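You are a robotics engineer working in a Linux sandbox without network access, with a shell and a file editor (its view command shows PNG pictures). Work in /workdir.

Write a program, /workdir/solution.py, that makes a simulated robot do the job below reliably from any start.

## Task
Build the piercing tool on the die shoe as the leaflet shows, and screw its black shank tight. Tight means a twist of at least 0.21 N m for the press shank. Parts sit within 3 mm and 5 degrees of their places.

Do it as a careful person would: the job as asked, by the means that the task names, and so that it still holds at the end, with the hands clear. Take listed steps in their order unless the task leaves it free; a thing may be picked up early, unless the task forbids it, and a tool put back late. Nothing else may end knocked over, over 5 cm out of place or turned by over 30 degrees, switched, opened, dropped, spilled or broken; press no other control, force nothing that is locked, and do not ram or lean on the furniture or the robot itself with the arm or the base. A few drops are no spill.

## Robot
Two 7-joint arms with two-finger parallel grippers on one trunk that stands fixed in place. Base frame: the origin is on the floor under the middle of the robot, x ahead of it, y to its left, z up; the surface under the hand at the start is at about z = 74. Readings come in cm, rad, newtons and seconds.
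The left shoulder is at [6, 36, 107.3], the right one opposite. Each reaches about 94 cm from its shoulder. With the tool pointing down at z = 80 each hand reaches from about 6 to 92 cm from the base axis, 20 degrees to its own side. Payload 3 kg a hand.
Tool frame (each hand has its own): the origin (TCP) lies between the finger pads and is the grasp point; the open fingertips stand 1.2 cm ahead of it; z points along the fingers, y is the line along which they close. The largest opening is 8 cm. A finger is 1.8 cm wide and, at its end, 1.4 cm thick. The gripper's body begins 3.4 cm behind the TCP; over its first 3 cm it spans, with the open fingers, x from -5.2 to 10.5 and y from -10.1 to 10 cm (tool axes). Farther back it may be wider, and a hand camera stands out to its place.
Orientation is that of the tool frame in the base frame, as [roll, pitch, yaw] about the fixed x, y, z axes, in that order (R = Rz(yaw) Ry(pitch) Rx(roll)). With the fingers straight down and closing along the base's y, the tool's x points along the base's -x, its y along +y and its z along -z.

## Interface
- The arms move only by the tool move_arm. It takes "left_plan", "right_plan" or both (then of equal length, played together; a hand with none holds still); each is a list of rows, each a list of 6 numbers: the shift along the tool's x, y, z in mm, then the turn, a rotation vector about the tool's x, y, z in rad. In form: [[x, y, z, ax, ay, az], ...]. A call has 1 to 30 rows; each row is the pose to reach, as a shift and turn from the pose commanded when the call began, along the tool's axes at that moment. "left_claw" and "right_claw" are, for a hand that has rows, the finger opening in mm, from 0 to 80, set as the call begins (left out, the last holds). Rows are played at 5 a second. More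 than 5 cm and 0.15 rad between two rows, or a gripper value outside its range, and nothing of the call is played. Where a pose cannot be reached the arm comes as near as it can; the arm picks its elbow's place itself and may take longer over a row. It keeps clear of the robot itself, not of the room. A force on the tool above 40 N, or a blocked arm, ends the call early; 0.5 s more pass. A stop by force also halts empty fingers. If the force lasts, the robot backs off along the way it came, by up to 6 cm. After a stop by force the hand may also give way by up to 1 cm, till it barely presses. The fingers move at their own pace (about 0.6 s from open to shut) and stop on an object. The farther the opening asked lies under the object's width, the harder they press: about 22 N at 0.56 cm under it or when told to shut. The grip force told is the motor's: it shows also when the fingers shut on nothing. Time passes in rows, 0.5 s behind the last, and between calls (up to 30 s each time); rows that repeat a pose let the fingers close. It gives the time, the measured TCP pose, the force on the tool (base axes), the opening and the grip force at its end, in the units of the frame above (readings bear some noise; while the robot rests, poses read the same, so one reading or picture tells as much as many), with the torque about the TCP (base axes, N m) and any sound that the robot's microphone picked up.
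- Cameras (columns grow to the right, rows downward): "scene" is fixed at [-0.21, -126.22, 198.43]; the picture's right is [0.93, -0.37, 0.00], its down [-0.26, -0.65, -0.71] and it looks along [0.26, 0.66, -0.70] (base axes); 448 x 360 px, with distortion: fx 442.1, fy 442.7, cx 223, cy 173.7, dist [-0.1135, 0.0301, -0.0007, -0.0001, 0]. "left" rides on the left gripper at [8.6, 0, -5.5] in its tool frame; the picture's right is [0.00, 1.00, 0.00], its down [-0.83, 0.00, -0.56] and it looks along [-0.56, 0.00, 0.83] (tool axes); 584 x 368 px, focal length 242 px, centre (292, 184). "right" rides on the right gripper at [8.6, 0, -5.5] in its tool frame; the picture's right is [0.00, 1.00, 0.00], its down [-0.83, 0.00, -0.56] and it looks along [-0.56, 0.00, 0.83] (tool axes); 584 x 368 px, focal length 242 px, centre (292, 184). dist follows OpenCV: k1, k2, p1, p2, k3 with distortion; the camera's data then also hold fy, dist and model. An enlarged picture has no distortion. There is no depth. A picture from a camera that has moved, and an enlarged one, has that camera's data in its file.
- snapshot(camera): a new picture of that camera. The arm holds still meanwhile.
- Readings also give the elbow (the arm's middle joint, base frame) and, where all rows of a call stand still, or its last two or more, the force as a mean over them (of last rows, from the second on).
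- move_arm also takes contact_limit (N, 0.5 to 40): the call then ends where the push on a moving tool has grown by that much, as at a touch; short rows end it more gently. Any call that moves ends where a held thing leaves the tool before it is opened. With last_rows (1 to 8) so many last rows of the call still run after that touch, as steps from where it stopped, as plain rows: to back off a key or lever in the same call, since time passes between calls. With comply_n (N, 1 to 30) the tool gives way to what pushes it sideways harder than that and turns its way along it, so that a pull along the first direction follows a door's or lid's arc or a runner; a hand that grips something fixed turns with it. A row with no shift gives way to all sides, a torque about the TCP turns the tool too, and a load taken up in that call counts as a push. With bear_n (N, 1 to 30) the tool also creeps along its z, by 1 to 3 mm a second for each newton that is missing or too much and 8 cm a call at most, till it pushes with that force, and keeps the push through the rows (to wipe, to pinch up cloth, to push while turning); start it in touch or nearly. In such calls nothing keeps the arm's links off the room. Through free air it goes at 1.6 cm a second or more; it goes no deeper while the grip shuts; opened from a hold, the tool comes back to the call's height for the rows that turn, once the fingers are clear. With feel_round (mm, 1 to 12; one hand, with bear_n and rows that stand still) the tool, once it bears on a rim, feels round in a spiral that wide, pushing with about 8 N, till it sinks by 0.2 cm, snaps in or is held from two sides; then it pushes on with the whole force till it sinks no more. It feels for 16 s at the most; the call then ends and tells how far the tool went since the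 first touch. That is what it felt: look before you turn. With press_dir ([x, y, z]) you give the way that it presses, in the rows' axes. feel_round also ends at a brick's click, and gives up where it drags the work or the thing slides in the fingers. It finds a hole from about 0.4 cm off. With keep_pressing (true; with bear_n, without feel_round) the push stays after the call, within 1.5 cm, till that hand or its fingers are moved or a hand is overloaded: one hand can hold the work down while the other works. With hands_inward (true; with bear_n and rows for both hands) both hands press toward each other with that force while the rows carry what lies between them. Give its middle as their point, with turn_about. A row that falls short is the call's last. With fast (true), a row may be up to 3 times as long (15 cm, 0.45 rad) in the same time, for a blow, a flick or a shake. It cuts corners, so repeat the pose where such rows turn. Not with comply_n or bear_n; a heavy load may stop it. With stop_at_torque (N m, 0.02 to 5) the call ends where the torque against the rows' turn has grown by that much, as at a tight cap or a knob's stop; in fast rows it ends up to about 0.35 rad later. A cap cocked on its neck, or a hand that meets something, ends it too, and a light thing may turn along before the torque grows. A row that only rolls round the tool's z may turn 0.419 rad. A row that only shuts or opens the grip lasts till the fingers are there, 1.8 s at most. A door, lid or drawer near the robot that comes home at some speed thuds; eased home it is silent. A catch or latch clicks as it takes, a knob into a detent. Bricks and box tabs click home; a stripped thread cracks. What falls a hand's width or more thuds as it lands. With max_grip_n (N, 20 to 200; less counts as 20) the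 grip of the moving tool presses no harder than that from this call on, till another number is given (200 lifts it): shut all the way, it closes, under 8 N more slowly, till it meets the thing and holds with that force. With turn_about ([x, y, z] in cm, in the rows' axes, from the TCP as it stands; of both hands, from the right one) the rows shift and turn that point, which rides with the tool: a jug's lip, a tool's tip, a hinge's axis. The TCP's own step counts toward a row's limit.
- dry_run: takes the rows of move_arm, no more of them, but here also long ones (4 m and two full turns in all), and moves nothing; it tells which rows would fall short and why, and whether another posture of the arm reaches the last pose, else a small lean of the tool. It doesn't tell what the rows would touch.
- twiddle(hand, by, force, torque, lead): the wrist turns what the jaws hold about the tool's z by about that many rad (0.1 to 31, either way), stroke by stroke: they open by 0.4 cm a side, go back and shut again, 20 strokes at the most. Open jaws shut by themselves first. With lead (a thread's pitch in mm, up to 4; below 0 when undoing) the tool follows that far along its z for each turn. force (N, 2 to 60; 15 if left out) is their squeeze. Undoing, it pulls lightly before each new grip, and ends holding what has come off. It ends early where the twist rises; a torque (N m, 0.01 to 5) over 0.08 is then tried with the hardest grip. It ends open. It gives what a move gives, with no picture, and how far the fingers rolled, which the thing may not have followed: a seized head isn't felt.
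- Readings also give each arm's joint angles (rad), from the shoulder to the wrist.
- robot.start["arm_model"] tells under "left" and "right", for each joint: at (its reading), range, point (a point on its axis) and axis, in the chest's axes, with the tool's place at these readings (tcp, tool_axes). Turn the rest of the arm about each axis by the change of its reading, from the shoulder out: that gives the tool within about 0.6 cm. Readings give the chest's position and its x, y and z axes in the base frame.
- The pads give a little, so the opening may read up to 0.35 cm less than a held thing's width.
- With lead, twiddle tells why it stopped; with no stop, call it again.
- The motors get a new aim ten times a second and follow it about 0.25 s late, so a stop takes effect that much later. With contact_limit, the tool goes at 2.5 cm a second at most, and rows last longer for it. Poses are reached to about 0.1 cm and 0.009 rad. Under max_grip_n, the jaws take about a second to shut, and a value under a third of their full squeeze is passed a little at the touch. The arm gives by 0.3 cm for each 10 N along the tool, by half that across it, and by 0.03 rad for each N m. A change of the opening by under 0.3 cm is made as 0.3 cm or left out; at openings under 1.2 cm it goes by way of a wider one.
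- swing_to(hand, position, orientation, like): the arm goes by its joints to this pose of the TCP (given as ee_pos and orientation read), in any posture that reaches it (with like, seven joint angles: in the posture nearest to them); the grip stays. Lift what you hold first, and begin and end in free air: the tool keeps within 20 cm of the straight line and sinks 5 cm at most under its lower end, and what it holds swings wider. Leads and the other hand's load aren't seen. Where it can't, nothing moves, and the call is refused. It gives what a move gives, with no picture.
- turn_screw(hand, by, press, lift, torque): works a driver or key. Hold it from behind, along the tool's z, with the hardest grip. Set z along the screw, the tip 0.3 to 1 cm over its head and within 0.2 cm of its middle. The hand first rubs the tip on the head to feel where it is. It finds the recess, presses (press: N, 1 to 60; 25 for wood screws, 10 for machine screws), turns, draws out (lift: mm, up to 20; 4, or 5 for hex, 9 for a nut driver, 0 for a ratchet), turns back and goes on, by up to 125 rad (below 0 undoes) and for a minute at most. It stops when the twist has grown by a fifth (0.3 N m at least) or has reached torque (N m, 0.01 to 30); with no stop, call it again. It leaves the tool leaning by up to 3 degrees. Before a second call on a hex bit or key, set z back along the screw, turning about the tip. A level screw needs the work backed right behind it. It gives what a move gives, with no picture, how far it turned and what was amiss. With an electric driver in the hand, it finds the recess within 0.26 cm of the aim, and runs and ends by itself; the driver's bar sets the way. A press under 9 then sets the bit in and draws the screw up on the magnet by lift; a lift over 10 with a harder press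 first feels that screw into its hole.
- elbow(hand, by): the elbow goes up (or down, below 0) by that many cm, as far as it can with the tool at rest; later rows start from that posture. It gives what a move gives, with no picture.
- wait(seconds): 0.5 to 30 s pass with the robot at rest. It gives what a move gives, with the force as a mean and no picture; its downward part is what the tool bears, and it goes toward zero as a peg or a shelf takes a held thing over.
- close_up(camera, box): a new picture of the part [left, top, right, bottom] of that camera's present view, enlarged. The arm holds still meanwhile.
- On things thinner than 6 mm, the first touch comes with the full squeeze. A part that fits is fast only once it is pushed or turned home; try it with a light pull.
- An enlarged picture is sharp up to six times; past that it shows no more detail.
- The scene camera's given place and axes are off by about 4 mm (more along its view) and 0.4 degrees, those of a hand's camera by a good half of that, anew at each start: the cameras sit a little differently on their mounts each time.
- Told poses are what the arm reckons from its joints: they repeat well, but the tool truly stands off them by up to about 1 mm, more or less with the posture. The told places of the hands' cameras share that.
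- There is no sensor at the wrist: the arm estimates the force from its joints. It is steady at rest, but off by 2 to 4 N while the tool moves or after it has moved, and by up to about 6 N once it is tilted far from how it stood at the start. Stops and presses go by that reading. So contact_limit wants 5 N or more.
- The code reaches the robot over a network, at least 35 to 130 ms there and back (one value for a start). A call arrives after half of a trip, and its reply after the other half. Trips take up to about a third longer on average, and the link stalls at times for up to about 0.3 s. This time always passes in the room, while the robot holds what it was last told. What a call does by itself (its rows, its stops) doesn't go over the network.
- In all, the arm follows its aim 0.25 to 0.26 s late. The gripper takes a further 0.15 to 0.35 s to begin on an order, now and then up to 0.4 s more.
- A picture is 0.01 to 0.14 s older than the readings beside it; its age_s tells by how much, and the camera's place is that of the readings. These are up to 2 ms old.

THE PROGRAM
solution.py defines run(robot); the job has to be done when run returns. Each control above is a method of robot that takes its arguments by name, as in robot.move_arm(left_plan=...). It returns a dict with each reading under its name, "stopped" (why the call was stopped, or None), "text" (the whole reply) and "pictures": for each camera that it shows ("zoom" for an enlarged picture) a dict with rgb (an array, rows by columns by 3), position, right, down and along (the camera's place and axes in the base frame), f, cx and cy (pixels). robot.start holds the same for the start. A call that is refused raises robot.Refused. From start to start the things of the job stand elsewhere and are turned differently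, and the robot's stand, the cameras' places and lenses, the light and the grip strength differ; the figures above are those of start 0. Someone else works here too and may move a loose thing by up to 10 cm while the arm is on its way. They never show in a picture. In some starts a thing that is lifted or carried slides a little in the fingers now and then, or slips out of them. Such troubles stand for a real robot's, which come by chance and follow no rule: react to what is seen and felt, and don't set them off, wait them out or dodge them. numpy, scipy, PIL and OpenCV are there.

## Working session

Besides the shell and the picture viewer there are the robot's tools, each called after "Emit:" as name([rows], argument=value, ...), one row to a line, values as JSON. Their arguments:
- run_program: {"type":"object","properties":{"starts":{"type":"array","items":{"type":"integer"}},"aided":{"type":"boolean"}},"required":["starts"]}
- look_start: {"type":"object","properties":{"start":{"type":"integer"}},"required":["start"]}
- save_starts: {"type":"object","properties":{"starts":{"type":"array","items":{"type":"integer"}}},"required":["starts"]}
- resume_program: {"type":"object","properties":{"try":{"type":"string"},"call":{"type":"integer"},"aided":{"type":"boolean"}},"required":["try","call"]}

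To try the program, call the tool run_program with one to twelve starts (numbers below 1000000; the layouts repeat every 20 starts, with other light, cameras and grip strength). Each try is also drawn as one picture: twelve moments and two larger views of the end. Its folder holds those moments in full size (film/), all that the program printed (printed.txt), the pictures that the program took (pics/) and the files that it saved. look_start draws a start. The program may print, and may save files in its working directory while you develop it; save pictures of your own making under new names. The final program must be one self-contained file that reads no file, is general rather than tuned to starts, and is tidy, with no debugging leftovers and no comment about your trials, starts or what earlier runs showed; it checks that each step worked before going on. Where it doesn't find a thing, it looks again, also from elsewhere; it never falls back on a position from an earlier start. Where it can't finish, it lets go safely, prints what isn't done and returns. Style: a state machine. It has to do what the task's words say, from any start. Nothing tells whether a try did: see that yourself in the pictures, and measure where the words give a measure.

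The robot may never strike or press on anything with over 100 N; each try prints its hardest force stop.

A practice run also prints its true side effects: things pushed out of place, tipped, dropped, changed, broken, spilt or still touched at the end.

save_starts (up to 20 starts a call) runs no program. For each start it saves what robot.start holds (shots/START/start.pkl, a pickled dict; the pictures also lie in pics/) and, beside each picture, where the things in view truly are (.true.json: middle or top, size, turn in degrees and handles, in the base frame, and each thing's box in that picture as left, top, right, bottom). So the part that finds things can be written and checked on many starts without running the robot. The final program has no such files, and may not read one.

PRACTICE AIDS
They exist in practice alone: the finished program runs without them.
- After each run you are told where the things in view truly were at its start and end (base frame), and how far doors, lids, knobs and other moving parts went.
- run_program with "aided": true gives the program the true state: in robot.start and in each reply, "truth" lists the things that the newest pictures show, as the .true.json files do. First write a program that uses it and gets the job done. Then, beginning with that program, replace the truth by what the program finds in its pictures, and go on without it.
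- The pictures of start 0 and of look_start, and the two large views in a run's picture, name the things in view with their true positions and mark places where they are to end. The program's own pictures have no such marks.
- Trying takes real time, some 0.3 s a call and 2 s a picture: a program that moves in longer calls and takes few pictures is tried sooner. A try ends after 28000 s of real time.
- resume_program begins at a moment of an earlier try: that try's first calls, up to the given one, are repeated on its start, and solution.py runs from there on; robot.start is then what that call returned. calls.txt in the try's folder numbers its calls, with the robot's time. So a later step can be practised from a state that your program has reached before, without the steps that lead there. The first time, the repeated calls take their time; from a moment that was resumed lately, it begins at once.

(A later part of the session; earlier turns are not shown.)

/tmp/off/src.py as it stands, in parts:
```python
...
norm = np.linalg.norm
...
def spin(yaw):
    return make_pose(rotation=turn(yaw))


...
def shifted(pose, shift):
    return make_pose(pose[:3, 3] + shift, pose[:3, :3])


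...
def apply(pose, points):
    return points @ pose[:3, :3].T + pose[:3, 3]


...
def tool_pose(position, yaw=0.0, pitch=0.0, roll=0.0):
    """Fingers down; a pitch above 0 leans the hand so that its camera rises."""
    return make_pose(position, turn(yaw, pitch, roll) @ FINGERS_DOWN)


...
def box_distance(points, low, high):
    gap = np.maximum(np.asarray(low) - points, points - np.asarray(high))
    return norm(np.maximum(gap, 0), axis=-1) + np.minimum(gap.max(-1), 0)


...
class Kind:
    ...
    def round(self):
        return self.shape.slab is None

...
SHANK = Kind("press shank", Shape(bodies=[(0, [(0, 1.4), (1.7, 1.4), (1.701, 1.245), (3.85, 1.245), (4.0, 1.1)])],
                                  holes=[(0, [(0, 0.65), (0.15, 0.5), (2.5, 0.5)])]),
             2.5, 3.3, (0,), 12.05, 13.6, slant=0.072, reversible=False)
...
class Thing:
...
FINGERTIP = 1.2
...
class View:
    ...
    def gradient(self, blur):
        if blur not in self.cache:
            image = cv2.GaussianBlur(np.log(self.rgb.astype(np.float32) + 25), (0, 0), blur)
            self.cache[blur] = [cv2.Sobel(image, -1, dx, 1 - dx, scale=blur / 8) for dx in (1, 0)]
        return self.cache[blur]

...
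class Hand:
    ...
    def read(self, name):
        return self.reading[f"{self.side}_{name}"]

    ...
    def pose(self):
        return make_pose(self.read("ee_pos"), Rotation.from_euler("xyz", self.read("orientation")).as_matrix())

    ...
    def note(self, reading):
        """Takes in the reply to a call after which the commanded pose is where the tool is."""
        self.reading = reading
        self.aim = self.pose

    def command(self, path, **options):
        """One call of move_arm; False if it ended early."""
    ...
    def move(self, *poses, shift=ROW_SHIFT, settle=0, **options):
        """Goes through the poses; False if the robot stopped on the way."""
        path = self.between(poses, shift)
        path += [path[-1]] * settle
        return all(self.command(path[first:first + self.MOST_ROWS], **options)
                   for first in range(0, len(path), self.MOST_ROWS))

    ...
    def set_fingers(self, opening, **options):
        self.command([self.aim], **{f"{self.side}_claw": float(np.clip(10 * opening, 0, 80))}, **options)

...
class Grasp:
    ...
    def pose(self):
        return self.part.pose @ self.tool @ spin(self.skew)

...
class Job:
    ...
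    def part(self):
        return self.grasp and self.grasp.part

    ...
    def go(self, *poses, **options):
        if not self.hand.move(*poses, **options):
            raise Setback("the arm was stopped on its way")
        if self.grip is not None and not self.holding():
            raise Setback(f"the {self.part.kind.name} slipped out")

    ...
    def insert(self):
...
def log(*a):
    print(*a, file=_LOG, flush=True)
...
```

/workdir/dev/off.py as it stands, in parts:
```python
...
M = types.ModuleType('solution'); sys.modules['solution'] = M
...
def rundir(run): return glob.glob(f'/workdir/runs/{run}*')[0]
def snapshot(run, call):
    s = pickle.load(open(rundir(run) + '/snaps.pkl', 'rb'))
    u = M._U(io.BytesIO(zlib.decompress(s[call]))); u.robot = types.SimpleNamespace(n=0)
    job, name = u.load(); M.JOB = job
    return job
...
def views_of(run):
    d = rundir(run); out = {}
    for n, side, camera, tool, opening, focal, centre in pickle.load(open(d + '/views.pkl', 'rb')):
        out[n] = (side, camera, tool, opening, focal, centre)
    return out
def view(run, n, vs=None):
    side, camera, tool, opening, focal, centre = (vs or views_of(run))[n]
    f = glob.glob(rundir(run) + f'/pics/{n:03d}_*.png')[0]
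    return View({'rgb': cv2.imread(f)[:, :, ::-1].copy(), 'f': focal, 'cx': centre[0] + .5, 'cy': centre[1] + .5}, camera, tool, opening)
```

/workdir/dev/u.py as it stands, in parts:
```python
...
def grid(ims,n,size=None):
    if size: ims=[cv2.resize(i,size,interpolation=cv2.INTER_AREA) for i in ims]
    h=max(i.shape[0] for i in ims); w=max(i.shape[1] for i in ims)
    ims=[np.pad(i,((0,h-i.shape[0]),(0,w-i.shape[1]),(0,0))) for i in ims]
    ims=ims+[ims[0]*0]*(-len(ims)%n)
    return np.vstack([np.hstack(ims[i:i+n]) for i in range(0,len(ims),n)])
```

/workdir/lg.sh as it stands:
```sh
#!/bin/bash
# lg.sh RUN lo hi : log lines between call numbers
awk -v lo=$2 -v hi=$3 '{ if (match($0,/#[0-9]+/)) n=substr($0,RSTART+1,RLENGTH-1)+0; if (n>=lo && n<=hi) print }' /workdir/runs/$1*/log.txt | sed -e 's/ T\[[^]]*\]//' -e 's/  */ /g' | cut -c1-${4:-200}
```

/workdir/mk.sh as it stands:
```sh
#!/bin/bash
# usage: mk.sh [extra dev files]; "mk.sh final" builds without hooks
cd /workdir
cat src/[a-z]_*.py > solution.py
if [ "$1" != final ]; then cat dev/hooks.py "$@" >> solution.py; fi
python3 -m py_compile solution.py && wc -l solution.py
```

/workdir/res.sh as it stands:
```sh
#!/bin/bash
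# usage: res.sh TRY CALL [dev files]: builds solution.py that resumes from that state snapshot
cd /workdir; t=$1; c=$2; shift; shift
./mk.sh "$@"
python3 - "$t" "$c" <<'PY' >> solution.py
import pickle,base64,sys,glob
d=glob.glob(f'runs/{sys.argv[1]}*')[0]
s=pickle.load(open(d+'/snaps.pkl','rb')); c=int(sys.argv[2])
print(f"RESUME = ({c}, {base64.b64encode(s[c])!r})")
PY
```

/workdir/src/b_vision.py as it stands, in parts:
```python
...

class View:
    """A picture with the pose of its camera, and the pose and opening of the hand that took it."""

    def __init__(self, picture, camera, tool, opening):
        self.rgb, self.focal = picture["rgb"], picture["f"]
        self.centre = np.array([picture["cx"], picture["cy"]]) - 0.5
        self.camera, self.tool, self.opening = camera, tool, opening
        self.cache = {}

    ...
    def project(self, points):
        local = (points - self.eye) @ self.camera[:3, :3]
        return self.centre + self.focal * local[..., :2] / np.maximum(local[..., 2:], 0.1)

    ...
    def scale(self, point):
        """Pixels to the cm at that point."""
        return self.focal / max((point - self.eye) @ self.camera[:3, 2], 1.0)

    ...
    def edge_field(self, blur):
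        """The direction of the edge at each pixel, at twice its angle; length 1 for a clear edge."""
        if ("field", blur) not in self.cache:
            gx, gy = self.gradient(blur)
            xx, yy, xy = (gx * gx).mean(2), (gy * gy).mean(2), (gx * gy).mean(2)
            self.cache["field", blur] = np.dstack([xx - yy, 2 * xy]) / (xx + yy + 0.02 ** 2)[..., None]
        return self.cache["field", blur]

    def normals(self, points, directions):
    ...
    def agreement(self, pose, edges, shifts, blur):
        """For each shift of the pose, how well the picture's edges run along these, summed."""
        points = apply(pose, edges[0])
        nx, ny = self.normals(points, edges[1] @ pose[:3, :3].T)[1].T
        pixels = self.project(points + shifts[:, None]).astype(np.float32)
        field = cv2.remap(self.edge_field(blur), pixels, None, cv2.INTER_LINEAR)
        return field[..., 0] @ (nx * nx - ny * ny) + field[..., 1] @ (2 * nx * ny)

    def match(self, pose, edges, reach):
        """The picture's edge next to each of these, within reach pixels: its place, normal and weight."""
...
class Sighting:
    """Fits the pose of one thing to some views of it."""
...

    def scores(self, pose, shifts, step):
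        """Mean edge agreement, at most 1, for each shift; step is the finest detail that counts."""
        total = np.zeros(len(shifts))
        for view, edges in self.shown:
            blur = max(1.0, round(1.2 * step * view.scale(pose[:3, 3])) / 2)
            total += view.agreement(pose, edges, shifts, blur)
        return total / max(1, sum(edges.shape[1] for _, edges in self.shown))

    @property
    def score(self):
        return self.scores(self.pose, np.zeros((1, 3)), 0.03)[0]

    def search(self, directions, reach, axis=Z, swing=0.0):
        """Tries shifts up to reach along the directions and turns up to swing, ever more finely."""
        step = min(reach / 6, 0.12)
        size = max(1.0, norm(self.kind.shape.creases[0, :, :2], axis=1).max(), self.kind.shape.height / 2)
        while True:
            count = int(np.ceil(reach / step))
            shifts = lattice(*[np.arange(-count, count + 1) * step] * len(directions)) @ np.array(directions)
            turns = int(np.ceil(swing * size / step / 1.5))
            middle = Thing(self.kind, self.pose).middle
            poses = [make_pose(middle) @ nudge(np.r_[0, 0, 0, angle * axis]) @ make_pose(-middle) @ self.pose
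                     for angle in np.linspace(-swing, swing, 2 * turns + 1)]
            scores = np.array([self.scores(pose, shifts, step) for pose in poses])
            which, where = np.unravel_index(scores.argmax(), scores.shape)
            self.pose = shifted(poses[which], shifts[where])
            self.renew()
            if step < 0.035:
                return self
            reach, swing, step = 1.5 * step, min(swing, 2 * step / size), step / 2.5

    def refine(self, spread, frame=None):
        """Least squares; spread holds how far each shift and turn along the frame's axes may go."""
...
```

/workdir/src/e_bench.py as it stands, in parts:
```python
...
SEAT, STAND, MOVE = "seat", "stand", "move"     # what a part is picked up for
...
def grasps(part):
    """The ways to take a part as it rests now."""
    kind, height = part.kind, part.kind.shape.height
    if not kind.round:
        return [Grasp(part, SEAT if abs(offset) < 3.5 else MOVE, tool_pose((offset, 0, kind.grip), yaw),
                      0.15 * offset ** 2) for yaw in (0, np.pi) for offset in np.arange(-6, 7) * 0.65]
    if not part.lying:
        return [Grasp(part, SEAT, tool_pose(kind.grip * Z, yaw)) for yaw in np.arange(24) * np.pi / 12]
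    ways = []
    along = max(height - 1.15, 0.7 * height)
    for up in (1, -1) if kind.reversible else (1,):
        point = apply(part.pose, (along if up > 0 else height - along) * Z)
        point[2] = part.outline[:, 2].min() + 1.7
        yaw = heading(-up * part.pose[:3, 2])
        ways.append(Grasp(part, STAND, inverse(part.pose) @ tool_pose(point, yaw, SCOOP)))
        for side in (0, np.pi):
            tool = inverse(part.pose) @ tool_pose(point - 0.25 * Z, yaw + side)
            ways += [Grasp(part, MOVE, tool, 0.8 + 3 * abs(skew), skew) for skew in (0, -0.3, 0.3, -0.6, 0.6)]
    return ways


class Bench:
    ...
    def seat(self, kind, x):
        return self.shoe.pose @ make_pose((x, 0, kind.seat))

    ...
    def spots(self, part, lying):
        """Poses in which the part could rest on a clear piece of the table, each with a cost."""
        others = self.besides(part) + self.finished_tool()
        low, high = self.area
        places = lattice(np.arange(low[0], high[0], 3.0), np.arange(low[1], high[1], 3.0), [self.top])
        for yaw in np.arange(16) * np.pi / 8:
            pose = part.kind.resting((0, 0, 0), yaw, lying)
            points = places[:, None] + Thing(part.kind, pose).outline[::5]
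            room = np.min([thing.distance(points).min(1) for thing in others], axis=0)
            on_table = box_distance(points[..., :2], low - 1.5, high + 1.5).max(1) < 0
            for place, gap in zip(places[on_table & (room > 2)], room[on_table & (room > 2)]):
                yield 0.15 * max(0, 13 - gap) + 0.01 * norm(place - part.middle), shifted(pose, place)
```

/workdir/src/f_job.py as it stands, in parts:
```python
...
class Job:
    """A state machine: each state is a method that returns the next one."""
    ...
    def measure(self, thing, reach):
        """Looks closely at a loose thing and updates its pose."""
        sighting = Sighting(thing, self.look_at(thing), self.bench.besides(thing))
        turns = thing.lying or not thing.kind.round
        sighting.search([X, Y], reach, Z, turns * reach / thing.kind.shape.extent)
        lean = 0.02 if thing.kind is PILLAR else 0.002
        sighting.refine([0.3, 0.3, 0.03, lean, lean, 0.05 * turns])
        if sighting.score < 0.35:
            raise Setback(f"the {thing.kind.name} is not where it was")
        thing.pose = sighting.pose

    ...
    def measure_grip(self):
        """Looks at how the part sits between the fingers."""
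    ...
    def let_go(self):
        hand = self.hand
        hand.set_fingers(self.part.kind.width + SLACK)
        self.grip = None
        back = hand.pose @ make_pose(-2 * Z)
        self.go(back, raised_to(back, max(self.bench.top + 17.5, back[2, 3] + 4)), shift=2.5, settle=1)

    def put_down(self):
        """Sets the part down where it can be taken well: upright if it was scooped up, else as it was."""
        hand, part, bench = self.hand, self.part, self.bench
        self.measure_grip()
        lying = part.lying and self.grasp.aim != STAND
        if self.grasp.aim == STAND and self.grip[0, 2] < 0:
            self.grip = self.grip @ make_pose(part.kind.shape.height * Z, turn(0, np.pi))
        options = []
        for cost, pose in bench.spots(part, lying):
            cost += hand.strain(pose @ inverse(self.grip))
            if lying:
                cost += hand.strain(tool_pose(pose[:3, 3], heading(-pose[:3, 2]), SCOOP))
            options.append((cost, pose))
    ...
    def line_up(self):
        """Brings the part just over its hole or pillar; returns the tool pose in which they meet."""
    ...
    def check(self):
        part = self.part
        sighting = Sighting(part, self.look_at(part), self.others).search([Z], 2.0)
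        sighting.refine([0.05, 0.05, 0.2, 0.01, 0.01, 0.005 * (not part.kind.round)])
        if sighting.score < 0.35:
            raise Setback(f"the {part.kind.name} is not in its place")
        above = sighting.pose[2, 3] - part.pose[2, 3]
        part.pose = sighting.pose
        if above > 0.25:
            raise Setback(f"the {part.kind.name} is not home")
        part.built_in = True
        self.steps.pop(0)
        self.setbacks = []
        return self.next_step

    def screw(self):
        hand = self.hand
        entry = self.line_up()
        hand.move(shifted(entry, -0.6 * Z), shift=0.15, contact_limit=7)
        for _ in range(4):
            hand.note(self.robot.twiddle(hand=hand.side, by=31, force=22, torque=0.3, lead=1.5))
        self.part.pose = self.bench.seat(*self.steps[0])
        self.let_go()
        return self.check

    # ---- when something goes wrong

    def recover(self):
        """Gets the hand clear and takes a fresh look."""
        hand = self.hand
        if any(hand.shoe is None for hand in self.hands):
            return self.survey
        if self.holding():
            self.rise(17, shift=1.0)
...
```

```bash
cd /workdir && df -h /workdir | tail -1; du -sh runs/019*; python3 - <<'E'
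p='dev/off.py'; s=open(p).read()
s=s.replace("""    f = glob.glob(rundir(run) + f'/pics/{n:03d}_*.png')[0]
""","""    f = zoom_files(run)[n]
""")
s+='''
def zoom_files(run):
    d = rundir(run)
    calls = [int(l.split()[0]) for l in open(d + '/calls.txt') if 'close_up' in l]
    files = sorted(glob.glob(d + '/pics/*_zoom.png'), key=lambda f: int(os.path.basename(f).split('_')[0]))
    return dict(zip(calls[::-1], files[::-1]))
'''
open(p,'w').write(s)
E
cat > t.py <<'E'
import sys; sys.path.insert(0,'/workdir/dev')
from off import *
vs=views_of('019')
for n in sorted(vs)[::12]+[325]:
    v=view('019',n,vs)
    out=[]
    for blur in (1,2,4):
        gx,gy=v.gradient(blur); g=np.sqrt((gx*gx+gy*gy).mean(2)); out.append(np.percentile(g,[20,50])*100)
    print(n,round(v.focal),*out)
E
python3 t.py
```

```text
/dev/vda        252G  1.7G   80G   3% /
37M	runs/019_start0
5 388 [0.73 1.62] [1.13 2.57] [1.67 3.57]
31 1452 [0.18 0.28] [0.18 0.3 ] [0.27 0.47]
50 1264 [0.09 0.15] [0.1  0.16] [0.14 0.26]
77 1452 [0.3  0.56] [0.48 0.97] [0.84 1.81]
147 600 [0.27 0.84] [0.44 1.58] [0.87 2.82]
204 1021 [0.36 0.67] [0.56 1.14] [1.01 2.17]
252 569 [0.29 0.96] [0.51 1.74] [1.1  3.23]
305 705 [0.31 0.92] [0.48 1.64] [0.96 2.87]
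353 1010 [0.15 0.33] [0.2  0.55] [0.35 1.14]
401 684 [0.5  0.92] [0.61 1.29] [0.79 2.09]
325 1020 [0.22 0.44] [0.28 0.64] [0.51 1.28]
```

```bash
cd /workdir && python3 - <<'E'
p='src/b_vision.py'; s=open(p).read()
s=s.replace('''            self.cache["field", blur] = np.dstack([xx - yy, 2 * xy]) / (xx + yy + 0.02 ** 2)[..., None]
        return self.cache["field", blur]
''','''            self.cache["field", blur] = np.dstack([xx - yy, 2 * xy]) / (xx + yy + self.faint(blur) ** 2)[..., None]
        return self.cache["field", blur]

    def faint(self, blur):
        """The slope of an edge that just stands out from the picture's grain."""
        slopes = np.hypot(*[part[::4, ::4] for part in self.gradient(blur)]).mean(2)
        return float(np.clip(FK * np.percentile(slopes, 20), FMIN, 0.02))
''')
s=s.replace("class View:","FK, FMIN = 3, 0.005\n\n\nclass View:")
open(p,'w').write(s)
E
cat > t.py <<'E'
import sys,re; sys.path.insert(0,'/workdir/dev')
from off import *
vs=views_of('019'); cases=[]
for l in open(rundir('019')+'/log.txt'):
    m=re.match(r'STATE (check|take) .* #(\d+)',l)
    if m:
        n=int(m[2]); job=snapshot('019',n); k=n+1 if m[1]=='check' else n
        if k in vs: cases.append((m[1],k,job.part,job.others))
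for c in cases:
    out=[]
    for M.FK,M.FMIN in ((100,.02),(3,.005),(2,.004)):
        v=view('019',c[1],vs)
        s=Sighting(c[2],[v],c[3]).search([X,Y,Z],.15).score
        f=max(Sighting(Thing(c[2].kind,shifted(c[2].pose,d)),[v],c[3]).search([X,Y],.4).score for d in ((.7,0,0),(-.7,0,0),(0,.7,0),(0,-.7,0)))
        out.append(f'{s:.2f}/{f:.2f}')
    print(c[0],c[1],c[2].kind.name[:12],*out)
E
python3 t.py | paste - - 
```

```text
take 64 die button 0.83/0.28 0.91/0.42 0.92/0.45	take 77 die button 0.84/0.20 0.91/0.25 0.93/0.26
check 98 die button 0.78/0.33 0.86/0.44 0.86/0.45	take 103 die button 0.92/0.26 0.94/0.33 0.94/0.36
check 124 die button 0.76/0.26 0.84/0.32 0.84/0.32	take 129 press shank 0.59/0.32 0.62/0.35 0.64/0.37
take 145 guide pillar 0.85/0.53 0.92/0.59 0.93/0.60	check 160 guide pillar 0.68/0.32 0.78/0.39 0.81/0.43
take 164 guide pillar 0.76/0.49 0.86/0.56 0.86/0.57	check 179 guide pillar 0.74/0.43 0.84/0.54 0.87/0.57
take 183 bronze colla 0.89/0.28 0.94/0.35 0.95/0.37	check 198 bronze colla 0.87/0.42 0.94/0.52 0.94/0.53
take 202 bronze colla 0.83/0.23 0.91/0.28 0.92/0.30	check 217 bronze colla 0.83/0.39 0.92/0.51 0.92/0.53
take 222 yellow strip 0.91/0.62 0.95/0.67 0.96/0.69	check 238 yellow strip 0.91/0.60 0.96/0.66 0.96/0.68
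take 243 red spring 0.85/0.28 0.92/0.28 0.93/0.31	check 258 red spring 0.87/0.45 0.93/0.55 0.93/0.56
take 264 red spring 0.89/0.33 0.94/0.39 0.95/0.42	check 284 red spring 0.88/0.41 0.92/0.48 0.93/0.50
take 289 punch plate 0.82/0.48 0.84/0.51 0.85/0.53	check 305 punch plate 0.69/0.37 0.76/0.42 0.77/0.42
take 310 piercing pun 0.70/0.26 0.77/0.30 0.80/0.34	check 325 piercing pun 0.70/0.27 0.81/0.34 0.82/0.36
check 333 piercing pun 0.59/0.30 0.75/0.43 0.76/0.44	take 338 piercing pun 0.75/0.33 0.84/0.39 0.87/0.41
check 353 piercing pun 0.42/0.16 0.66/0.26 0.68/0.27	take 359 blue top pla 0.89/0.55 0.93/0.59 0.94/0.61
check 375 blue top pla 0.84/0.51 0.86/0.55 0.87/0.57	take 382 press shank 0.61/0.28 0.66/0.32 0.68/0.36
take 399 press shank 0.62/0.28 0.65/0.29 0.68/0.30	take 415 press shank 0.76/0.42 0.82/0.45 0.83/0.46
check 434 press shank 0.81/0.51 0.86/0.58 0.87/0.59	
```

```bash
cd /workdir && python3 - <<'E'
p='src/b_vision.py'; s=open(p).read()
s=s.replace("FK, FMIN = 3, 0.005\n\n\nclass View:","class View:").replace("FK * np.percentile(slopes, 20), FMIN, 0.02","3 * np.percentile(slopes, 20), 0.005, 0.02")
s=s.replace('''        """For each shift of the pose, how well the picture's edges run along these, summed."""''','''        """For each shift of the pose, how well the picture's edges run along each of these: -1 to 1."""''')
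s=s.replace('''        return field[..., 0] @ (nx * nx - ny * ny) + field[..., 1] @ (2 * nx * ny)
''','''        return field[..., 0] * (nx * nx - ny * ny) + field[..., 1] * (2 * nx * ny)

    def blur_for(self, point, detail):
        return max(1.0, round(1.2 * detail * self.scale(point)) / 2)
''')
old=s[s.index("    def scores(self, pose, shifts, step):"):s.index("    def search(self")]
new='''    def scores(self, pose, shifts, step):
        """The summed agreement of the edges for each shift; step is the finest detail that counts."""
        return sum((view.agreement(pose, edges, shifts, view.blur_for(pose[:3, 3], step)).sum(1)
                    for view, edges in self.shown), np.zeros(len(shifts)))

    @property
    def score(self):
        """Mean agreement, at most 1, of the edges that fix the thing along an axis; its worst axis counts."""
        agreed, total = np.zeros(3), np.full(3, 1e-9)
        for view, edges in self.shown:
            points = apply(self.pose, edges[0])
            pixels, normals = view.normals(points, edges[1] @ self.pose[:3, :3].T)
            moved = view.project(points + 0.01 * self.pose[:3, :3].T[:, None]) - pixels
            weights = ((moved * normals).sum(-1) / 0.01) ** 2
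            agreed += weights @ view.agreement(self.pose, edges, np.zeros((1, 3)), view.blur_for(points[0], 0.03))[0]
            total += weights.sum(1)
        return (agreed / total).min()

'''
s=s.replace(old,new)
open(p,'w').write(s)
s=open('t.py').read().replace("for M.FK,M.FMIN in ((100,.02),(3,.005),(2,.004)):","for _ in (0,):").replace("(.7,0,0),(-.7,0,0),(0,.7,0),(0,-.7,0)","(.7,0,0),(-.7,0,0),(0,.7,0),(0,-.7,0),c[2].pose[:3,0]*2.8,c[2].pose[:3,0]*4.2")
open('t.py','w').write(s)
E
python3 t.py | paste - - - -
```

```text
take 64 die button 0.88/0.37	take 77 die button 0.90/0.17	check 98 die button 0.86/0.44	take 103 die button 0.93/0.23
check 124 die button 0.82/0.34	take 129 press shank 0.54/0.32	take 145 guide pillar 0.92/0.21	check 160 guide pillar 0.75/0.26
take 164 guide pillar 0.83/0.18	check 179 guide pillar 0.80/0.32	take 183 bronze colla 0.93/0.32	check 198 bronze colla 0.91/0.44
take 202 bronze colla 0.90/0.28	check 217 bronze colla 0.87/0.49	take 222 yellow strip 0.93/0.46	check 238 yellow strip 0.95/0.52
take 243 red spring 0.90/0.24	check 258 red spring 0.90/0.35	take 264 red spring 0.93/0.26	check 284 red spring 0.91/0.34
take 289 punch plate 0.71/0.31	check 305 punch plate 0.62/0.11	take 310 piercing pun 0.75/0.07	check 325 piercing pun 0.78/0.19
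check 333 piercing pun 0.72/0.38	take 338 piercing pun 0.83/0.09	check 353 piercing pun 0.62/0.23	take 359 blue top pla 0.90/0.36
check 375 blue top pla 0.85/0.24	take 382 press shank 0.59/0.21	take 399 press shank 0.52/0.06	take 415 press shank 0.81/0.20
check 434 press shank 0.84/0.36			
```

```bash
cd /workdir && python3 - <<'E'
p='src/e_bench.py'; s=open(p).read()
s=s.replace("along = max(height - 1.15, 0.7 * height)","along = 3.2 if kind is SHANK else max(height - 1.15, 0.7 * height)")
s=s.replace('''            on_table = box_distance(points[..., :2], low - 1.5, high + 1.5).max(1) < 0
            for place, gap in zip(places[on_table & (room > 2)], room[on_table & (room > 2)]):
                yield 0.15 * max(0, 13 - gap) + 0.01 * norm(place - part.middle), shifted(pose, place)
''','''            inside = -box_distance(points[..., :2], low, high).max(1)
            costs = 0.15 * np.maximum(0, 13 - room) + 0.3 * np.maximum(0, 5 - inside)
            costs += 0.01 * norm(places - part.middle, axis=1)
            for index in np.flatnonzero((room > 2) & (inside > 1)):
                yield costs[index], shifted(pose, places[index])
''')
open(p,'w').write(s)
p='src/f_job.py'; s=open(p).read()
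s=s.replace("sighting.score < 0.35","sighting.score < SEEN")
s=s.replace('''        self.measure_grip()
        lying = part.lying''','''        if self.grasp.aim != STAND:     # a scooped part shows the camera its end alone
            self.measure_grip()
        lying = part.lying''')
s=s.replace(".search([Z], 2.0)\n        sighting.refine([0.05, 0.05, 0.2,",".search([Z], 2.0).search([X, Y, Z], 0.3)\n        sighting.refine([0.1, 0.1, 0.2,")
old=s[s.index("    def screw(self):"):s.index("    # ---- when something goes wrong")]
new='''    def screw(self):
        hand = self.hand
        entry = self.line_up()
        hand.move(shifted(entry, -1.3 * Z), shift=0.15, contact_limit=7)
        self.grip = None
        for _ in range(4):
            hand.note(self.robot.twiddle(hand=hand.side, by=31, force=22, torque=0.3, lead=1.5))
            if "rose to the torque" in hand.reading["text"]:
                break
        self.part.pose = self.bench.seat(*self.steps[0])
        self.probe()
        self.let_go()
        return self.check

'''
s=s.replace(old,new)
open(p,'w').write(s)
p='src/b_vision.py'; s=open(p).read()
s=s.replace("\n\nclass View:","\nSEEN = 0.42                 # the least score of a fit that is believed\n\n\nclass View:",1)
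open(p,'w').write(s)
E
cat > dev/probe.py <<'E'
def probe(self):
    h = self.hand
    log(h.reading['text'])
    h.move(shifted(h.aim, -0.6 * Z), settle=3)
    h.set_fingers(0, max_grip_n=200); h.move(h.aim, settle=4)
    for k in range(7):
        h.move(h.aim @ spin(0.02), settle=4)
    h.set_fingers(3.5); h.move(h.aim, settle=4)
Job.probe = probe
E
./mk.sh dev/aid.py dev/probe.py
```

```text
1338 solution.py
```

Emit:
run_program(starts=[21], aided=true)

```text
start 21: the program ran to its end; ended at 545 s after 399 calls; force stops 0; side effects: none; picture: runs/020_start21/film.png
truly, at the start (base frame, cm): guide pillar middle [59.1, 38.6, 80.8], turned -95.0 degrees; die button middle [38.6, 9.1, 75.2], turned 3.0 degrees; bronze pillar collar middle [42.6, 22.7, 74.8], turned -50.0 degrees; red rubber spring middle [67.9, 29.7, 75.5], turned -161.0 degrees; piercing punch middle [42.2, 33.9, 77.1], turned -88.0 degrees; guide pillar middle [58.6, 33.8, 80.8], turned -95.0 degrees; die button middle [34.1, 11.6, 75.2], turned 19.0 degrees; bronze pillar collar middle [32.3, 21.4, 74.8], turned -89.0 degrees; red rubber spring middle [34.5, 30.4, 75.5], turned 134.0 degrees; piercing punch middle [40.5, 44.7, 77.1], turned 66.0 degrees; yellow stripper plate middle [33.9, -14.7, 74.5], turned 70.0 degrees; punch plate middle [44.0, -23.0, 76.6], turned -94.0 degrees; blue top plate middle [58.6, -30.9, 74.6], turned -148.0 degrees; press shank middle [57.1, -10.1, 75.4], turned -59.0 degrees; pillar block middle [58.4, 31.4, 75.7], turned -95.0 degrees; leaflet middle [79.5, 4.2, 87.3], turned -83.0 degrees
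truly, at the end (base frame, cm): guide pillar middle [47.0, -2.0, 80.8], turned -50.0 degrees; die button middle [47.1, 2.2, 77.1], turned -42.0 degrees; bronze pillar collar middle [47.0, 12.0, 77.6], turned 11.0 degrees; red rubber spring middle [47.0, 12.0, 80.9], turned -145.0 degrees; piercing punch middle [47.0, 7.9, 81.8], turned -118.0 degrees; guide pillar middle [47.0, 12.0, 80.8], turned -34.0 degrees; die button middle [47.0, 7.8, 76.8], turned 78.0 degrees; bronze pillar collar middle [47.0, -2.0, 77.6], turned 167.0 degrees; red rubber spring middle [47.0, -2.0, 80.9], turned 60.0 degrees; piercing punch middle [47.0, 2.2, 81.8], turned 21.0 degrees; yellow stripper plate middle [47.0, 5.0, 78.9], turned 90.0 degrees; punch plate middle [47.0, 5.0, 85.0], turned -90.0 degrees; blue top plate middle [47.0, 5.0, 85.5], turned -90.0 degrees; press shank middle [57.1, -10.1, 75.4], turned -59.0 degrees; die shoe middle [47.0, 5.0, 75.4], turned -90.0 degrees; leaflet middle [79.5, 4.2, 87.3], turned -83.0 degrees
setback 116 the die button is not home
setback 124 the die button is not home
setback 364 the press shank is not where it was
setback 375 the press shank is not where it was
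setback 387 the press shank is not where it was
setback 399 the press shank is not where it was
```

```bash
cd /workdir && ./lg.sh 020 68 133 170 | grep -v "^ #.* a\[.*g0\.[0-9] el[0-9]*$"; ./lg.sh 020 360 376 170 | grep SEE; python3 - <<'E'
import sys,glob,cv2
sys.path.insert(0,'/workdir/dev'); from u import *
d='/workdir/runs/020_start21/'
fs=[f for f in sorted(glob.glob(d+'fit_*.jpg')) if 85<=int(f.split('fit_')[1][:4])<=134 or 360<int(f.split('fit_')[1][:4])<376]
print([f[-10:] for f in fs])
cv2.imwrite('pics/m.png',grid([cv2.imread(f) for f in fs[:12]],3,(438,276)))
E
```

```text
 #69 94s l {'left_claw': 0.0, 'max_grip_n': 200} p[34.09 11.46 76.63] a[-1.05 -0.2 -0.16] F[-0.8 0.6 0.4] o2.27 g40.1 el135
 #70 96s l p[34.12 11.52 80.12] a[-1.05 -0.2 -0.16] F[-1. -0.1 -0.5] o2.27 g40.0 el137
STATE carry die button seat #70 real 78 cpu 5
 #72 99s l p[46.99 7.71 81.5 ] a[-0.01 -0.5 -0.04] F[-1.8 0.2 0.6] o2.27 g39.6 el134
STATE insert die button seat #72 real 82 cpu 5
 SEE measure_grip die button sc 0.86 n [150] at [46.96 7.67 78.86] d [-0.04 -0.04 -0. ] r [-0.04 -0.08 0. ]
 GRIP [ 0.02 -0.03 2.62] was [-0.01 0.01 2.62] turn [ 0.04 -0.08 -0. ]
 #74 100s l p[46.98 7.7 80.64] a[-0.01 -0.7 0.04] F[-1. 0.2 1.1] o2.27 g40.0 el134
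 #75 101s l p[47.09 7.75 79.91] a[ 0. -0.2 -0.86] F[-1. -0.1 0.3] o2.27 g39.3 el133
 #76 103s l {'contact_limit': 12} p[47.11 7.72 78.85] a[ 0. -0.4 -0.56] F[-1.8 0.3 2.5] o2.27 g40.0 el133 stopped in row 5 (left hand): contact
 #77 104s l {'contact_limit': 25} p[47.12 7.74 78.66] a[ 0. 0.2 -0.36] F[-2.7 1. 13.5] o2.27 g40.0 el133
STATE press die button seat #79 real 92 cpu 5
 #80 110s l {'left_claw': 0.0} p[47.12 7.72 91.55] a[-0. 1.1 -0.04] F[-1.5 0.8 1.1] o0.0 g30.8 el138
 #81 111s l p[47.02 7.75 80.03] a[-0. 1.1 -0.04] F[-1.7 -0.4 1.6] o0.0 g30.7 el133
 #82 114s l {'contact_limit': 34} p[47. 7.72 79.25] a[0. 1.1 0.16] F[-3.2 3.5 7.1] o0.0 g31.1 el133 stopped in row 12 (left hand): contact
 #83 116s l p[47.08 7.7 91.5 ] a[ 0. 0.2 -0.16] F[-1.2 0.3 0.7] o0.0 g30.8 el138
STATE check die button seat #84 real 101 cpu 6
 SEE check die button sc 0.75 n [183] at [47.03 7.69 75.66] d [0.01 0. 0.01] r [-0.06 0.49 -0. ]
STATE next_step die button seat #85 real 102 cpu 6
STATE approach die button seat #86 real 102 cpu 6
 SEE measure die button sc 0.77 n [204] at [38.65 9.04 73.99] d [ 0.05 -0.06 -0.01] r [ 0.03 -0.02 0. ]
STATE take die button seat #89 real 105 cpu 6
 SEE measure die button sc 0.75 n [201] at [38.63 9.03 73.99] d [-0.02 -0.01 -0. ] r [ 0.04 0.01 -0. ]
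 #94 126s l {'left_claw': 0.0, 'max_grip_n': 200} p[38.65 9.03 76.59] a[-0. 0. -0.36] F[-0.7 0.2 1.7] o2.31 g39.9 el134
 #95 127s l p[38.63 9.05 80.16] a[-0. 0. -0.16] F[-1.6 0.4 0.2] o2.31 g40.4 el136
STATE carry die button seat #95 real 111 cpu 6
 #97 130s l p[47.03 2.07 81.41] a[-0.78 0.1 -0.36] F[-0.2 -0.1 0.8] o2.31 g40.1 el133
STATE insert die button seat #97 real 115 cpu 6
 SEE measure_grip die button sc 0.77 n [156] at [47.02 2.05 78.88] d [-0.02 -0.04 0.02] r [ 0.05 0.09 -0.01]
 GRIP [-0. -0.03 2.58] was [0.02 0.01 2.6 ] turn [0.03 0.1 0.01]
 #99 131s l p[47.07 2.09 80.52] a[-0.78 0.2 -0.36] F[ 0.2 1.1 -0.2] o2.31 g40.2 el132
 #100 132s l p[47.02 2.06 79.86] a[-0.78 0.2 -0.36] F[ 0.1 -0.8 0.9] o2.31 g40.1 el132
 #101 134s l {'contact_limit': 12} p[47.06 2.07 79.16] a[-0.79 0. -0.36] F[-1. -0.5 1. ] o2.31 g40.5 el132 stopped in row 5 (left hand): contact
 #102 136s l {'contact_limit': 25} p[46.99 2.16 78.97] a[-0.79 -0.7 -0.36] F[-9.4 4.3 23.1] o2.33 g40.1 el131
 #103 137s l p[47.03 2.18 81.2 ] a[-0.79 -0.3 -0.36] F[-1.5 0.6 -0.6] o2.31 g40.3 el133
 SEE measure_grip die button sc 0.67 n [152] at [47.16 2.05 78.75] d [ 0.09 -0.1 0.11] r [-7.18 -6.98 0.04]
 GRIP [-0.14 -0.04 2.47] was [-0. -0.03 2.58] turn [ 0.13 -10.02 0. ]
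 #105 138s l p[47.05 2.07 80.4 ] a[-0.79 10.1 -0.16] F[-1.4 1. 0.2] o2.31 g39.7 el132
 #106 139s l p[47.11 2.08 79.74] a[-0.79 9.9 -0.16] F[-1.2 -0.1 0. ] o2.31 g40.0 el131
 #107 141s l {'contact_limit': 12} p[47.18 2.02 79.02] a[-0.79 9.9 -0.16] F[-1.5 -1. 1.3] o2.31 g40.3 el131 stopped in row 4 (left hand): contact
 #108 142s l {'contact_limit': 25} p[47.11 1.99 78.71] a[-0.79 9.9 -0.36] F[-4.7 1.3 14.2] o2.31 g39.8 el131
STATE press die button seat #110 real 131 cpu 6
 #111 148s l {'left_claw': 0.0} p[47.17 1.93 91.55] a[-0.79 9.9 -0.36] F[ 0. 1.9 -0.2] o0.0 g29.3 el136
 #112 149s l p[47. 2.09 80.07] a[-0.79 9.9 -0.36] F[-1.3 -0.4 1.8] o0.0 g29.4 el131
 #113 152s l {'contact_limit': 34} p[47.15 1.95 79.59] a[-0.79 9.6 0.16] F[-1.4 1. 4.5] o0.0 g29.1 el131 stopped in row 11 (left hand): contact
 #114 153s l p[47.21 1.92 91.49] a[-0.79 9.9 -0.16] F[-0.3 -0.7 0.8] o0.0 g29.3 el136
STATE check die button seat #115 real 139 cpu 6
 SEE check die button sc 0.64 n [207] at [47.11 1.95 76.01] d [ 0.09 -0.13 0.36] r [0.12 1.25 0. ]
SETBACK the die button is not home
STATE recover die button seat #116 real 140 cpu 7
STATE next_step die button seat #123 real 147 cpu 7
STATE check die button seat #123 real 147 cpu 7
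 SEE check die button sc 0.71 n [210] at [47.04 2. 76.33] d [-0.06 0.04 0.31] r [ 0.6 0.67 -0. ]
SETBACK the die button is not home
STATE recover die button seat #124 real 147 cpu 7
STATE next_step die button seat #131 real 154 cpu 7
STATE check die button seat #131 real 154 cpu 7
 SEE check die button sc 0.75 n [182] at [47.1 1.92 75.91] d [ 0.05 -0.08 -0.42] r [ 0.43 0.82 -0. ]
STATE next_step die button seat #132 real 154 cpu 7
STATE approach guide pillar seat #133 real 155 cpu 8
 SEE measure press shank sc 0.35 n [211] at [56.06 -8.37 75.54] d [-0. -0.06 -0. ] r [0.02 0.01 0.06]
 SEE measure press shank sc 0.36 n [211] at [56.05 -8.37 75.54] d [-0.02 -0.06 -0. ] r [0.02 0.01 0.08]
['0085_0.jpg', '0089_0.jpg', '0091_0.jpg', '0098_0.jpg', '0104_0.jpg', '0116_0.jpg', '0124_0.jpg', '0132_0.jpg', '0364_0.jpg', '0375_0.jpg']
```

View /workdir/pics/m.png

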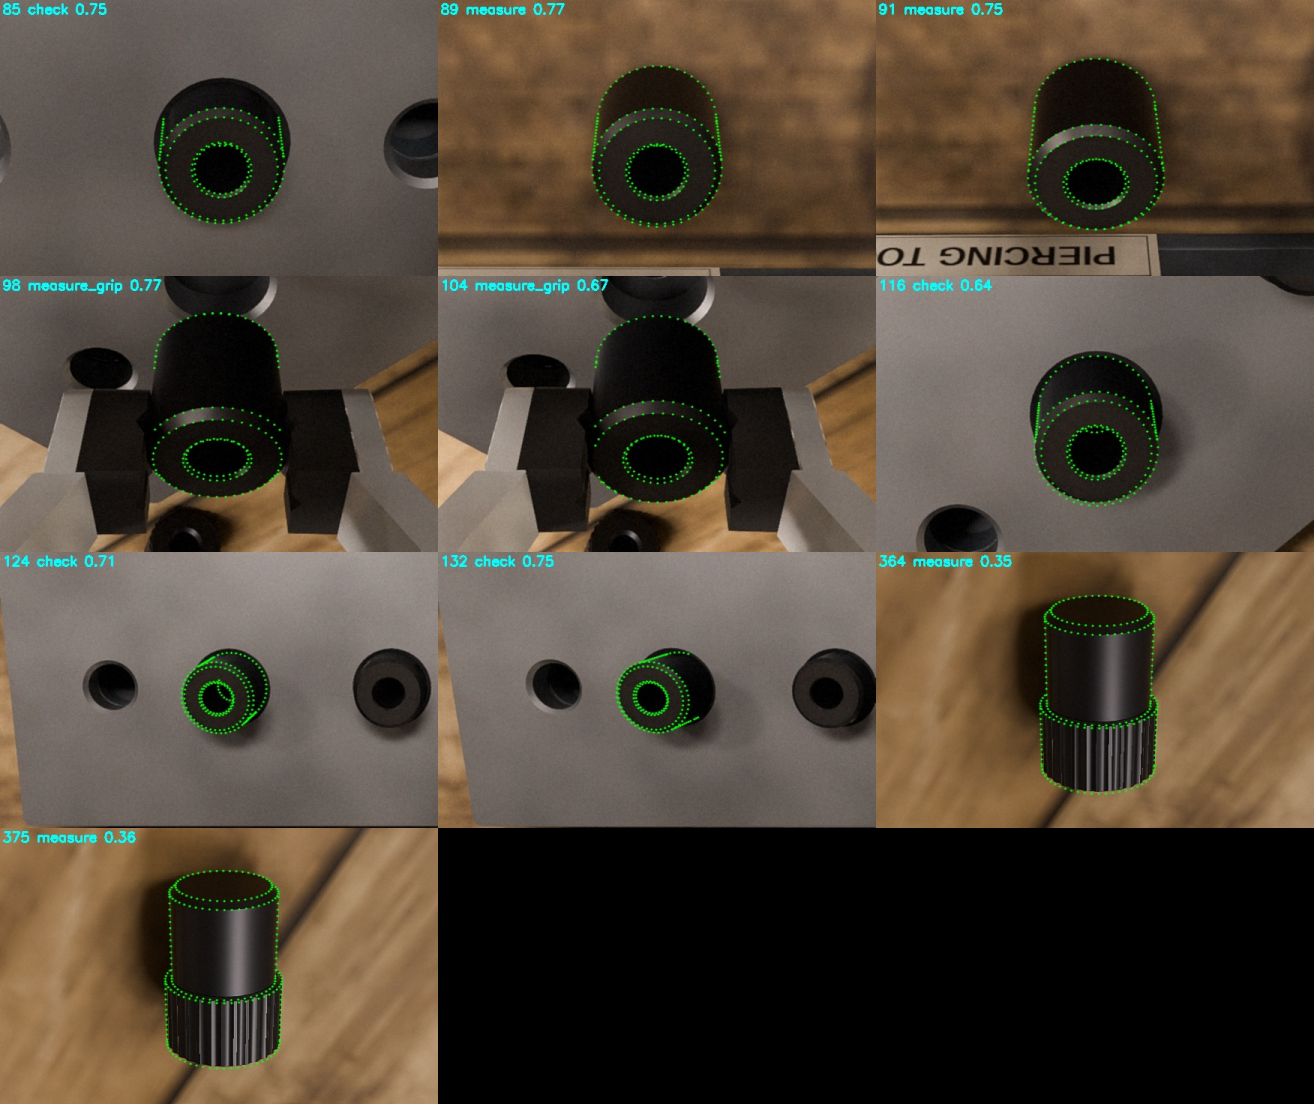

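```bash
cd /workdir && cat > dev/x.py <<'E'
def tb(self):
    for t in self.robot.snapshot(camera='left')['truth']:
        if t['name'] == 'die button': log('   TRUE', t['centre'], t['tilt'])
def press(self):
    hand, part = self.hand, self.part
    tb(self)
    touch = tool_pose(apply(part.pose, (part.kind.shape.height + FINGERTIP) * Z), -0.78)
    hand.set_fingers(0)
    self.go(shifted(touch, 3 * Z), shifted(touch, 1.0 * Z), settle=4)
    zero = np.array(hand.read('ft_force')); aim = shifted(touch, 1.0 * Z)
    for k in range(16):
        f = np.array(hand.read('ft_force')) - zero
        if f[2] > 37: break
        aim = shifted(aim, np.r_[0.012 * f[:2], -0.2])
        hand.command([aim] * 3); hand.aim = aim
        if hand.reading['stopped']: break
    hand.note(hand.reading)
    self.go(shifted(touch, 8 * Z)); hand.set_fingers(4)
    tb(self)
Job.press = press
E
./res.sh 020 110 dev/aid.py dev/x.py
```

```text
1349 solution.py
```

Emit:
resume_program(try="020_start21", call=110, aided=true)

```text
start 21: the program ran to its end; ended at 169 s after 20 calls; force stops 0; side effects: none; picture: runs/021_start21/film.png
truly, at the start (base frame, cm): guide pillar middle [59.1, 38.6, 80.8], turned -95.0 degrees; die button middle [38.6, 9.1, 75.2], turned 3.0 degrees; bronze pillar collar middle [42.6, 22.7, 74.8], turned -50.0 degrees; red rubber spring middle [67.9, 29.7, 75.5], turned -161.0 degrees; piercing punch middle [42.2, 33.9, 77.1], turned -88.0 degrees; guide pillar middle [58.6, 33.8, 80.8], turned -95.0 degrees; die button middle [34.1, 11.6, 75.2], turned 19.0 degrees; bronze pillar collar middle [32.3, 21.4, 74.8], turned -89.0 degrees; red rubber spring middle [34.5, 30.4, 75.5], turned 134.0 degrees; piercing punch middle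 [40.5, 44.7, 77.1], turned 66.0 degrees; yellow stripper plate middle [33.9, -14.7, 74.5], turned 70.0 degrees; punch plate middle [44.0, -23.0, 76.6], turned -94.0 degrees; blue top plate middle [58.6, -30.9, 74.6], turned -148.0 degrees; press shank middle [57.1, -10.1, 75.4], turned -59.0 degrees; pillar block middle [58.4, 31.4, 75.7], turned -95.0 degrees; leaflet middle [79.5, 4.2, 87.3], turned -83.0 degrees
truly, at the end (base frame, cm): die button middle [47.0, 2.2, 76.8], turned -42.0 degrees; bronze pillar collar middle [42.6, 22.7, 74.8], turned -50.0 degrees; red rubber spring middle [67.9, 29.7, 75.5], turned -161.0 degrees; die button middle [47.0, 7.8, 76.8], turned 78.0 degrees; bronze pillar collar middle [32.3, 21.4, 74.8], turned -89.0 degrees; yellow stripper plate middle [33.9, -14.7, 74.5], turned 70.0 degrees; punch plate middle [44.0, -23.0, 76.6], turned -94.0 degrees; blue top plate middle [58.6, -30.9, 74.6], turned -148.0 degrees; press shank middle [57.1, -10.1, 75.4], turned -59.0 degrees; die shoe middle [47.0, 5.0, 75.4], turned -90.0 degrees; leaflet middle [79.5, 4.2, 87.3], turned -83.0 degrees; pillar block middle [58.4, 31.4, 75.7], turned -95.0 degrees
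```

```bash
cd /workdir && ./lg.sh 021 0 400 150
```

```text
STATE press die button seat #110 real 0 cpu 0
 TRUE [47.0, 2.2, 77.4] 0
 TRUE [47.0, 7.8, 76.8] 0
 #112 148s l {'left_claw': 0.0} p[47.17 1.94 91.57] a[-0.79 10. -0.36] F[ 0.1 2. -0.2] o0.0 g29.7 el136
 #113 150s l p[47.04 2.12 80.26] a[-0.78 -0.3 -0.06] F[-0.7 -0.1 1.3] o0.0 g29.4 el132
 #114 151s l p[47.03 2.11 80.09] a[-0.78 -0.3 -0.06] F[-0.9 -0.7 1.2] o0.0 g29.2 el132
 #115 152s l p[47.03 2.13 79.86] a[-0.78 -0.3 -0.06] F[-0.6 0.1 2.1] o0.0 g29.2 el132
 #116 153s l p[47.04 2.13 79.86] a[-0.78 -0.3 -0.06] F[-1.9 1.2 7. ] o0.0 g29.5 el132
 #117 155s l p[47.04 2.13 79.86] a[-0.78 -0.2 -0.06] F[-3.3 2.4 12. ] o0.0 g29.4 el132
 #118 156s l p[47.02 2.13 79.81] a[-0.78 -0.5 0.16] F[-2.7 2.3 15.3] o0.0 g29.3 el132
 #119 157s l p[47.01 2.12 79.68] a[-0.78 -0.5 0.16] F[-2.1 1.5 15.9] o0.0 g29.8 el132
 #120 158s l p[47.01 2.09 79.59] a[-0.78 -0.5 0.16] F[-3.3 2. 18.3] o0.0 g29.0 el132
 #121 160s l p[47.01 2.13 79.43] a[-0.78 -0.5 0.16] F[-3.4 2.4 17.7] o0.0 g29.0 el132
 #122 161s l p[47.02 2.12 79.24] a[-0.78 -0.9 0.16] F[-1.9 0.4 18.9] o0.0 g29.2 el132
 #123 162s l p[47.02 2.12 79.24] a[-0.78 -0.7 0.16] F[-2.4 3.2 23.4] o0.0 g29.3 el132
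 #124 163s l p[47.03 2.11 79.24] a[-0.78 -0.7 0.16] F[-4.1 2.4 27.9] o0.0 g29.7 el132
 #125 164s l p[47.03 2.11 79.24] a[-0.78 -0.9 0.16] F[-3.2 2.4 32.1] o0.0 g29.8 el132
 #126 166s l p[47.03 2.11 79.24] a[-0.78 -0.9 0.16] F[-4.3 3.6 36.8] o0.0 g29.4 el132
 #127 167s l p[47.03 2.11 79.24] a[-0.78 -1.1 0.16] F[-3.3 3.8 40.7] o0.0 g29.5 el132
 #128 168s l p[46.75 2.32 85.42] a[-0.78 0.7 -0.56] F[0. 0.2 1.7] o0.0 g29.6 el135
 #129 169s l {'left_claw': 40.0} p[46.77 2.3 85.47] a[-0.78 0.7 -0.56] F[-0.2 0.1 0.8] o4.0 g0.0 el135
 TRUE [47.0, 2.2, 76.8] 0
 TRUE [47.0, 7.8, 76.8] 0
```

```bash
cd /workdir && sed -i 's/view.blur_for(points\[0\], 0.03))\[0\]/view.blur_for(points[0], DET))[0]/' src/b_vision.py && cat > t.py <<'E'
import sys,re; sys.path.insert(0,'/workdir/dev')
from off import *
import collections
R=collections.defaultdict(list)
for run in ('019','020'):
  vs=views_of(run); cases=[]
  for l in open(rundir(run)+'/log.txt'):
    m=re.match(r'STATE (check|take|recover) .* #(\d+)',l)
    if m and (m[1]!='recover' or 'shank' in l):
        n=int(m[2]); job=snapshot(run,n); k=n+1 if m[1]=='check' else n
        if k in vs: cases.append((m[1],k,job.part,job.others))
  for c in cases:
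    v=view(run,c[1],vs)
    s=Sighting(c[2],[v],c[3]).search([X,Y,Z],.15)
    f=[Sighting(Thing(c[2].kind,shifted(c[2].pose,d)),[v],c[3]).search([X,Y],.4) for d in ((1.3,0,0),(-1.3,0,0),(0,1.3,0),(0,-1.3,0),c[2].pose[:3,0]*2.8,c[2].pose[:3,0]*4.2)]
    out=[]
    for M.DET in (.03,.06,.1,.15): out+=[s.score,max(x.score for x in f)]
    R[c[2].kind.name+str(c[2].lying)].append(out)
for k,v in R.items():
    v=np.array(v); print(f'{k:28s}',len(v),*[f'{v[:,i].min():.2f}/{v[:,i+1].max():.2f}' for i in (0,2,4,6)])
E
python3 t.py
```

```text
die buttonFalse              11 0.44/0.22 0.63/0.30 0.73/0.38 0.68/0.40
press shankTrue              7 0.52/0.06 0.52/0.08 0.51/0.12 0.47/0.20
guide pillarFalse            8 0.68/0.29 0.66/0.29 0.61/0.27 0.54/0.24
bronze collarFalse           8 0.85/0.44 0.83/0.58 0.79/0.62 0.75/0.65
yellow stripper plateFalse   4 0.90/0.29 0.90/0.29 0.86/0.29 0.82/0.30
red springFalse              8 0.82/0.22 0.87/0.25 0.87/0.35 0.83/0.41
punch plateFalse             4 0.53/0.26 0.53/0.26 0.46/0.30 0.38/0.37
piercing punchFalse          9 0.60/0.28 0.57/0.43 0.51/0.45 0.38/0.47
blue top plateFalse          4 0.83/0.24 0.80/0.30 0.75/0.35 0.63/0.38
press shankFalse             2 0.81/0.20 0.78/0.22 0.73/0.31 0.68/0.29
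```

```bash
cd /workdir && cat > t.py <<'E'
import sys,re; sys.path.insert(0,'/workdir/dev')
from off import *
for run,ns in (('020',(364,375,387,399)),('019',(382,399))):
  vs=views_of(run)
  for n in ns:
    job=snapshot(run,n); v=view(run,n,vs); t=job.part
    s=Sighting(t,[v],job.others).search([X,Y],1.0,Z,.3)
    out=[]
    for M.DET in (.03,.06,.1): out.append(s.score)
    s.refine([.3,.3,.03,.002,.002,.05])
    for M.DET in (.03,.06,.1): out.append(s.score)
    p=s.pose; s.refine([.3,.3,.3,.05,.05,.05])
    for M.DET in (.03,.06,.1): out.append(s.score)
    print(n,np.array(out),s.pose[:3,3]-p[:3,3],p[2,2],s.pose[2,2],p[2,3]-job.bench.top)
E
python3 t.py
```

```text
364 [0.46 0.49 0.52 0.35 0.44 0.51 0.64 0.57 0.56] [-0.04  0.06 -0.21] -0.07001460626596837 -0.06557385550764672 1.4884238847209872
375 [0.53 0.57 0.58 0.36 0.48 0.54 0.65 0.58 0.58] [-0.05  0.06 -0.21] -0.0700172805096318 -0.06549887154128925 1.487878191978794
387 [0.48 0.53 0.56 0.36 0.47 0.54 0.65 0.58 0.57] [-0.04  0.06 -0.19] -0.07001319432343162 -0.06494627490952236 1.4870241421849357
399 [0.5  0.54 0.57 0.38 0.49 0.55 0.65 0.6  0.59] [-0.04  0.06 -0.2 ] -0.07001429397745128 -0.06586622684040942 1.4884307454906178
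382 [0.44 0.51 0.52 0.37 0.48 0.51 0.6  0.6  0.55] [ 0.06 -0.07 -0.25] -0.07225439345814548 -0.06854808219333948 1.5169527058384915
399 [0.48 0.54 0.57 0.33 0.43 0.51 0.5  0.5  0.5 ] [ 0.   -0.09 -0.25] -0.0720702741943256 -0.06865601327002274 1.5159373340558204
```

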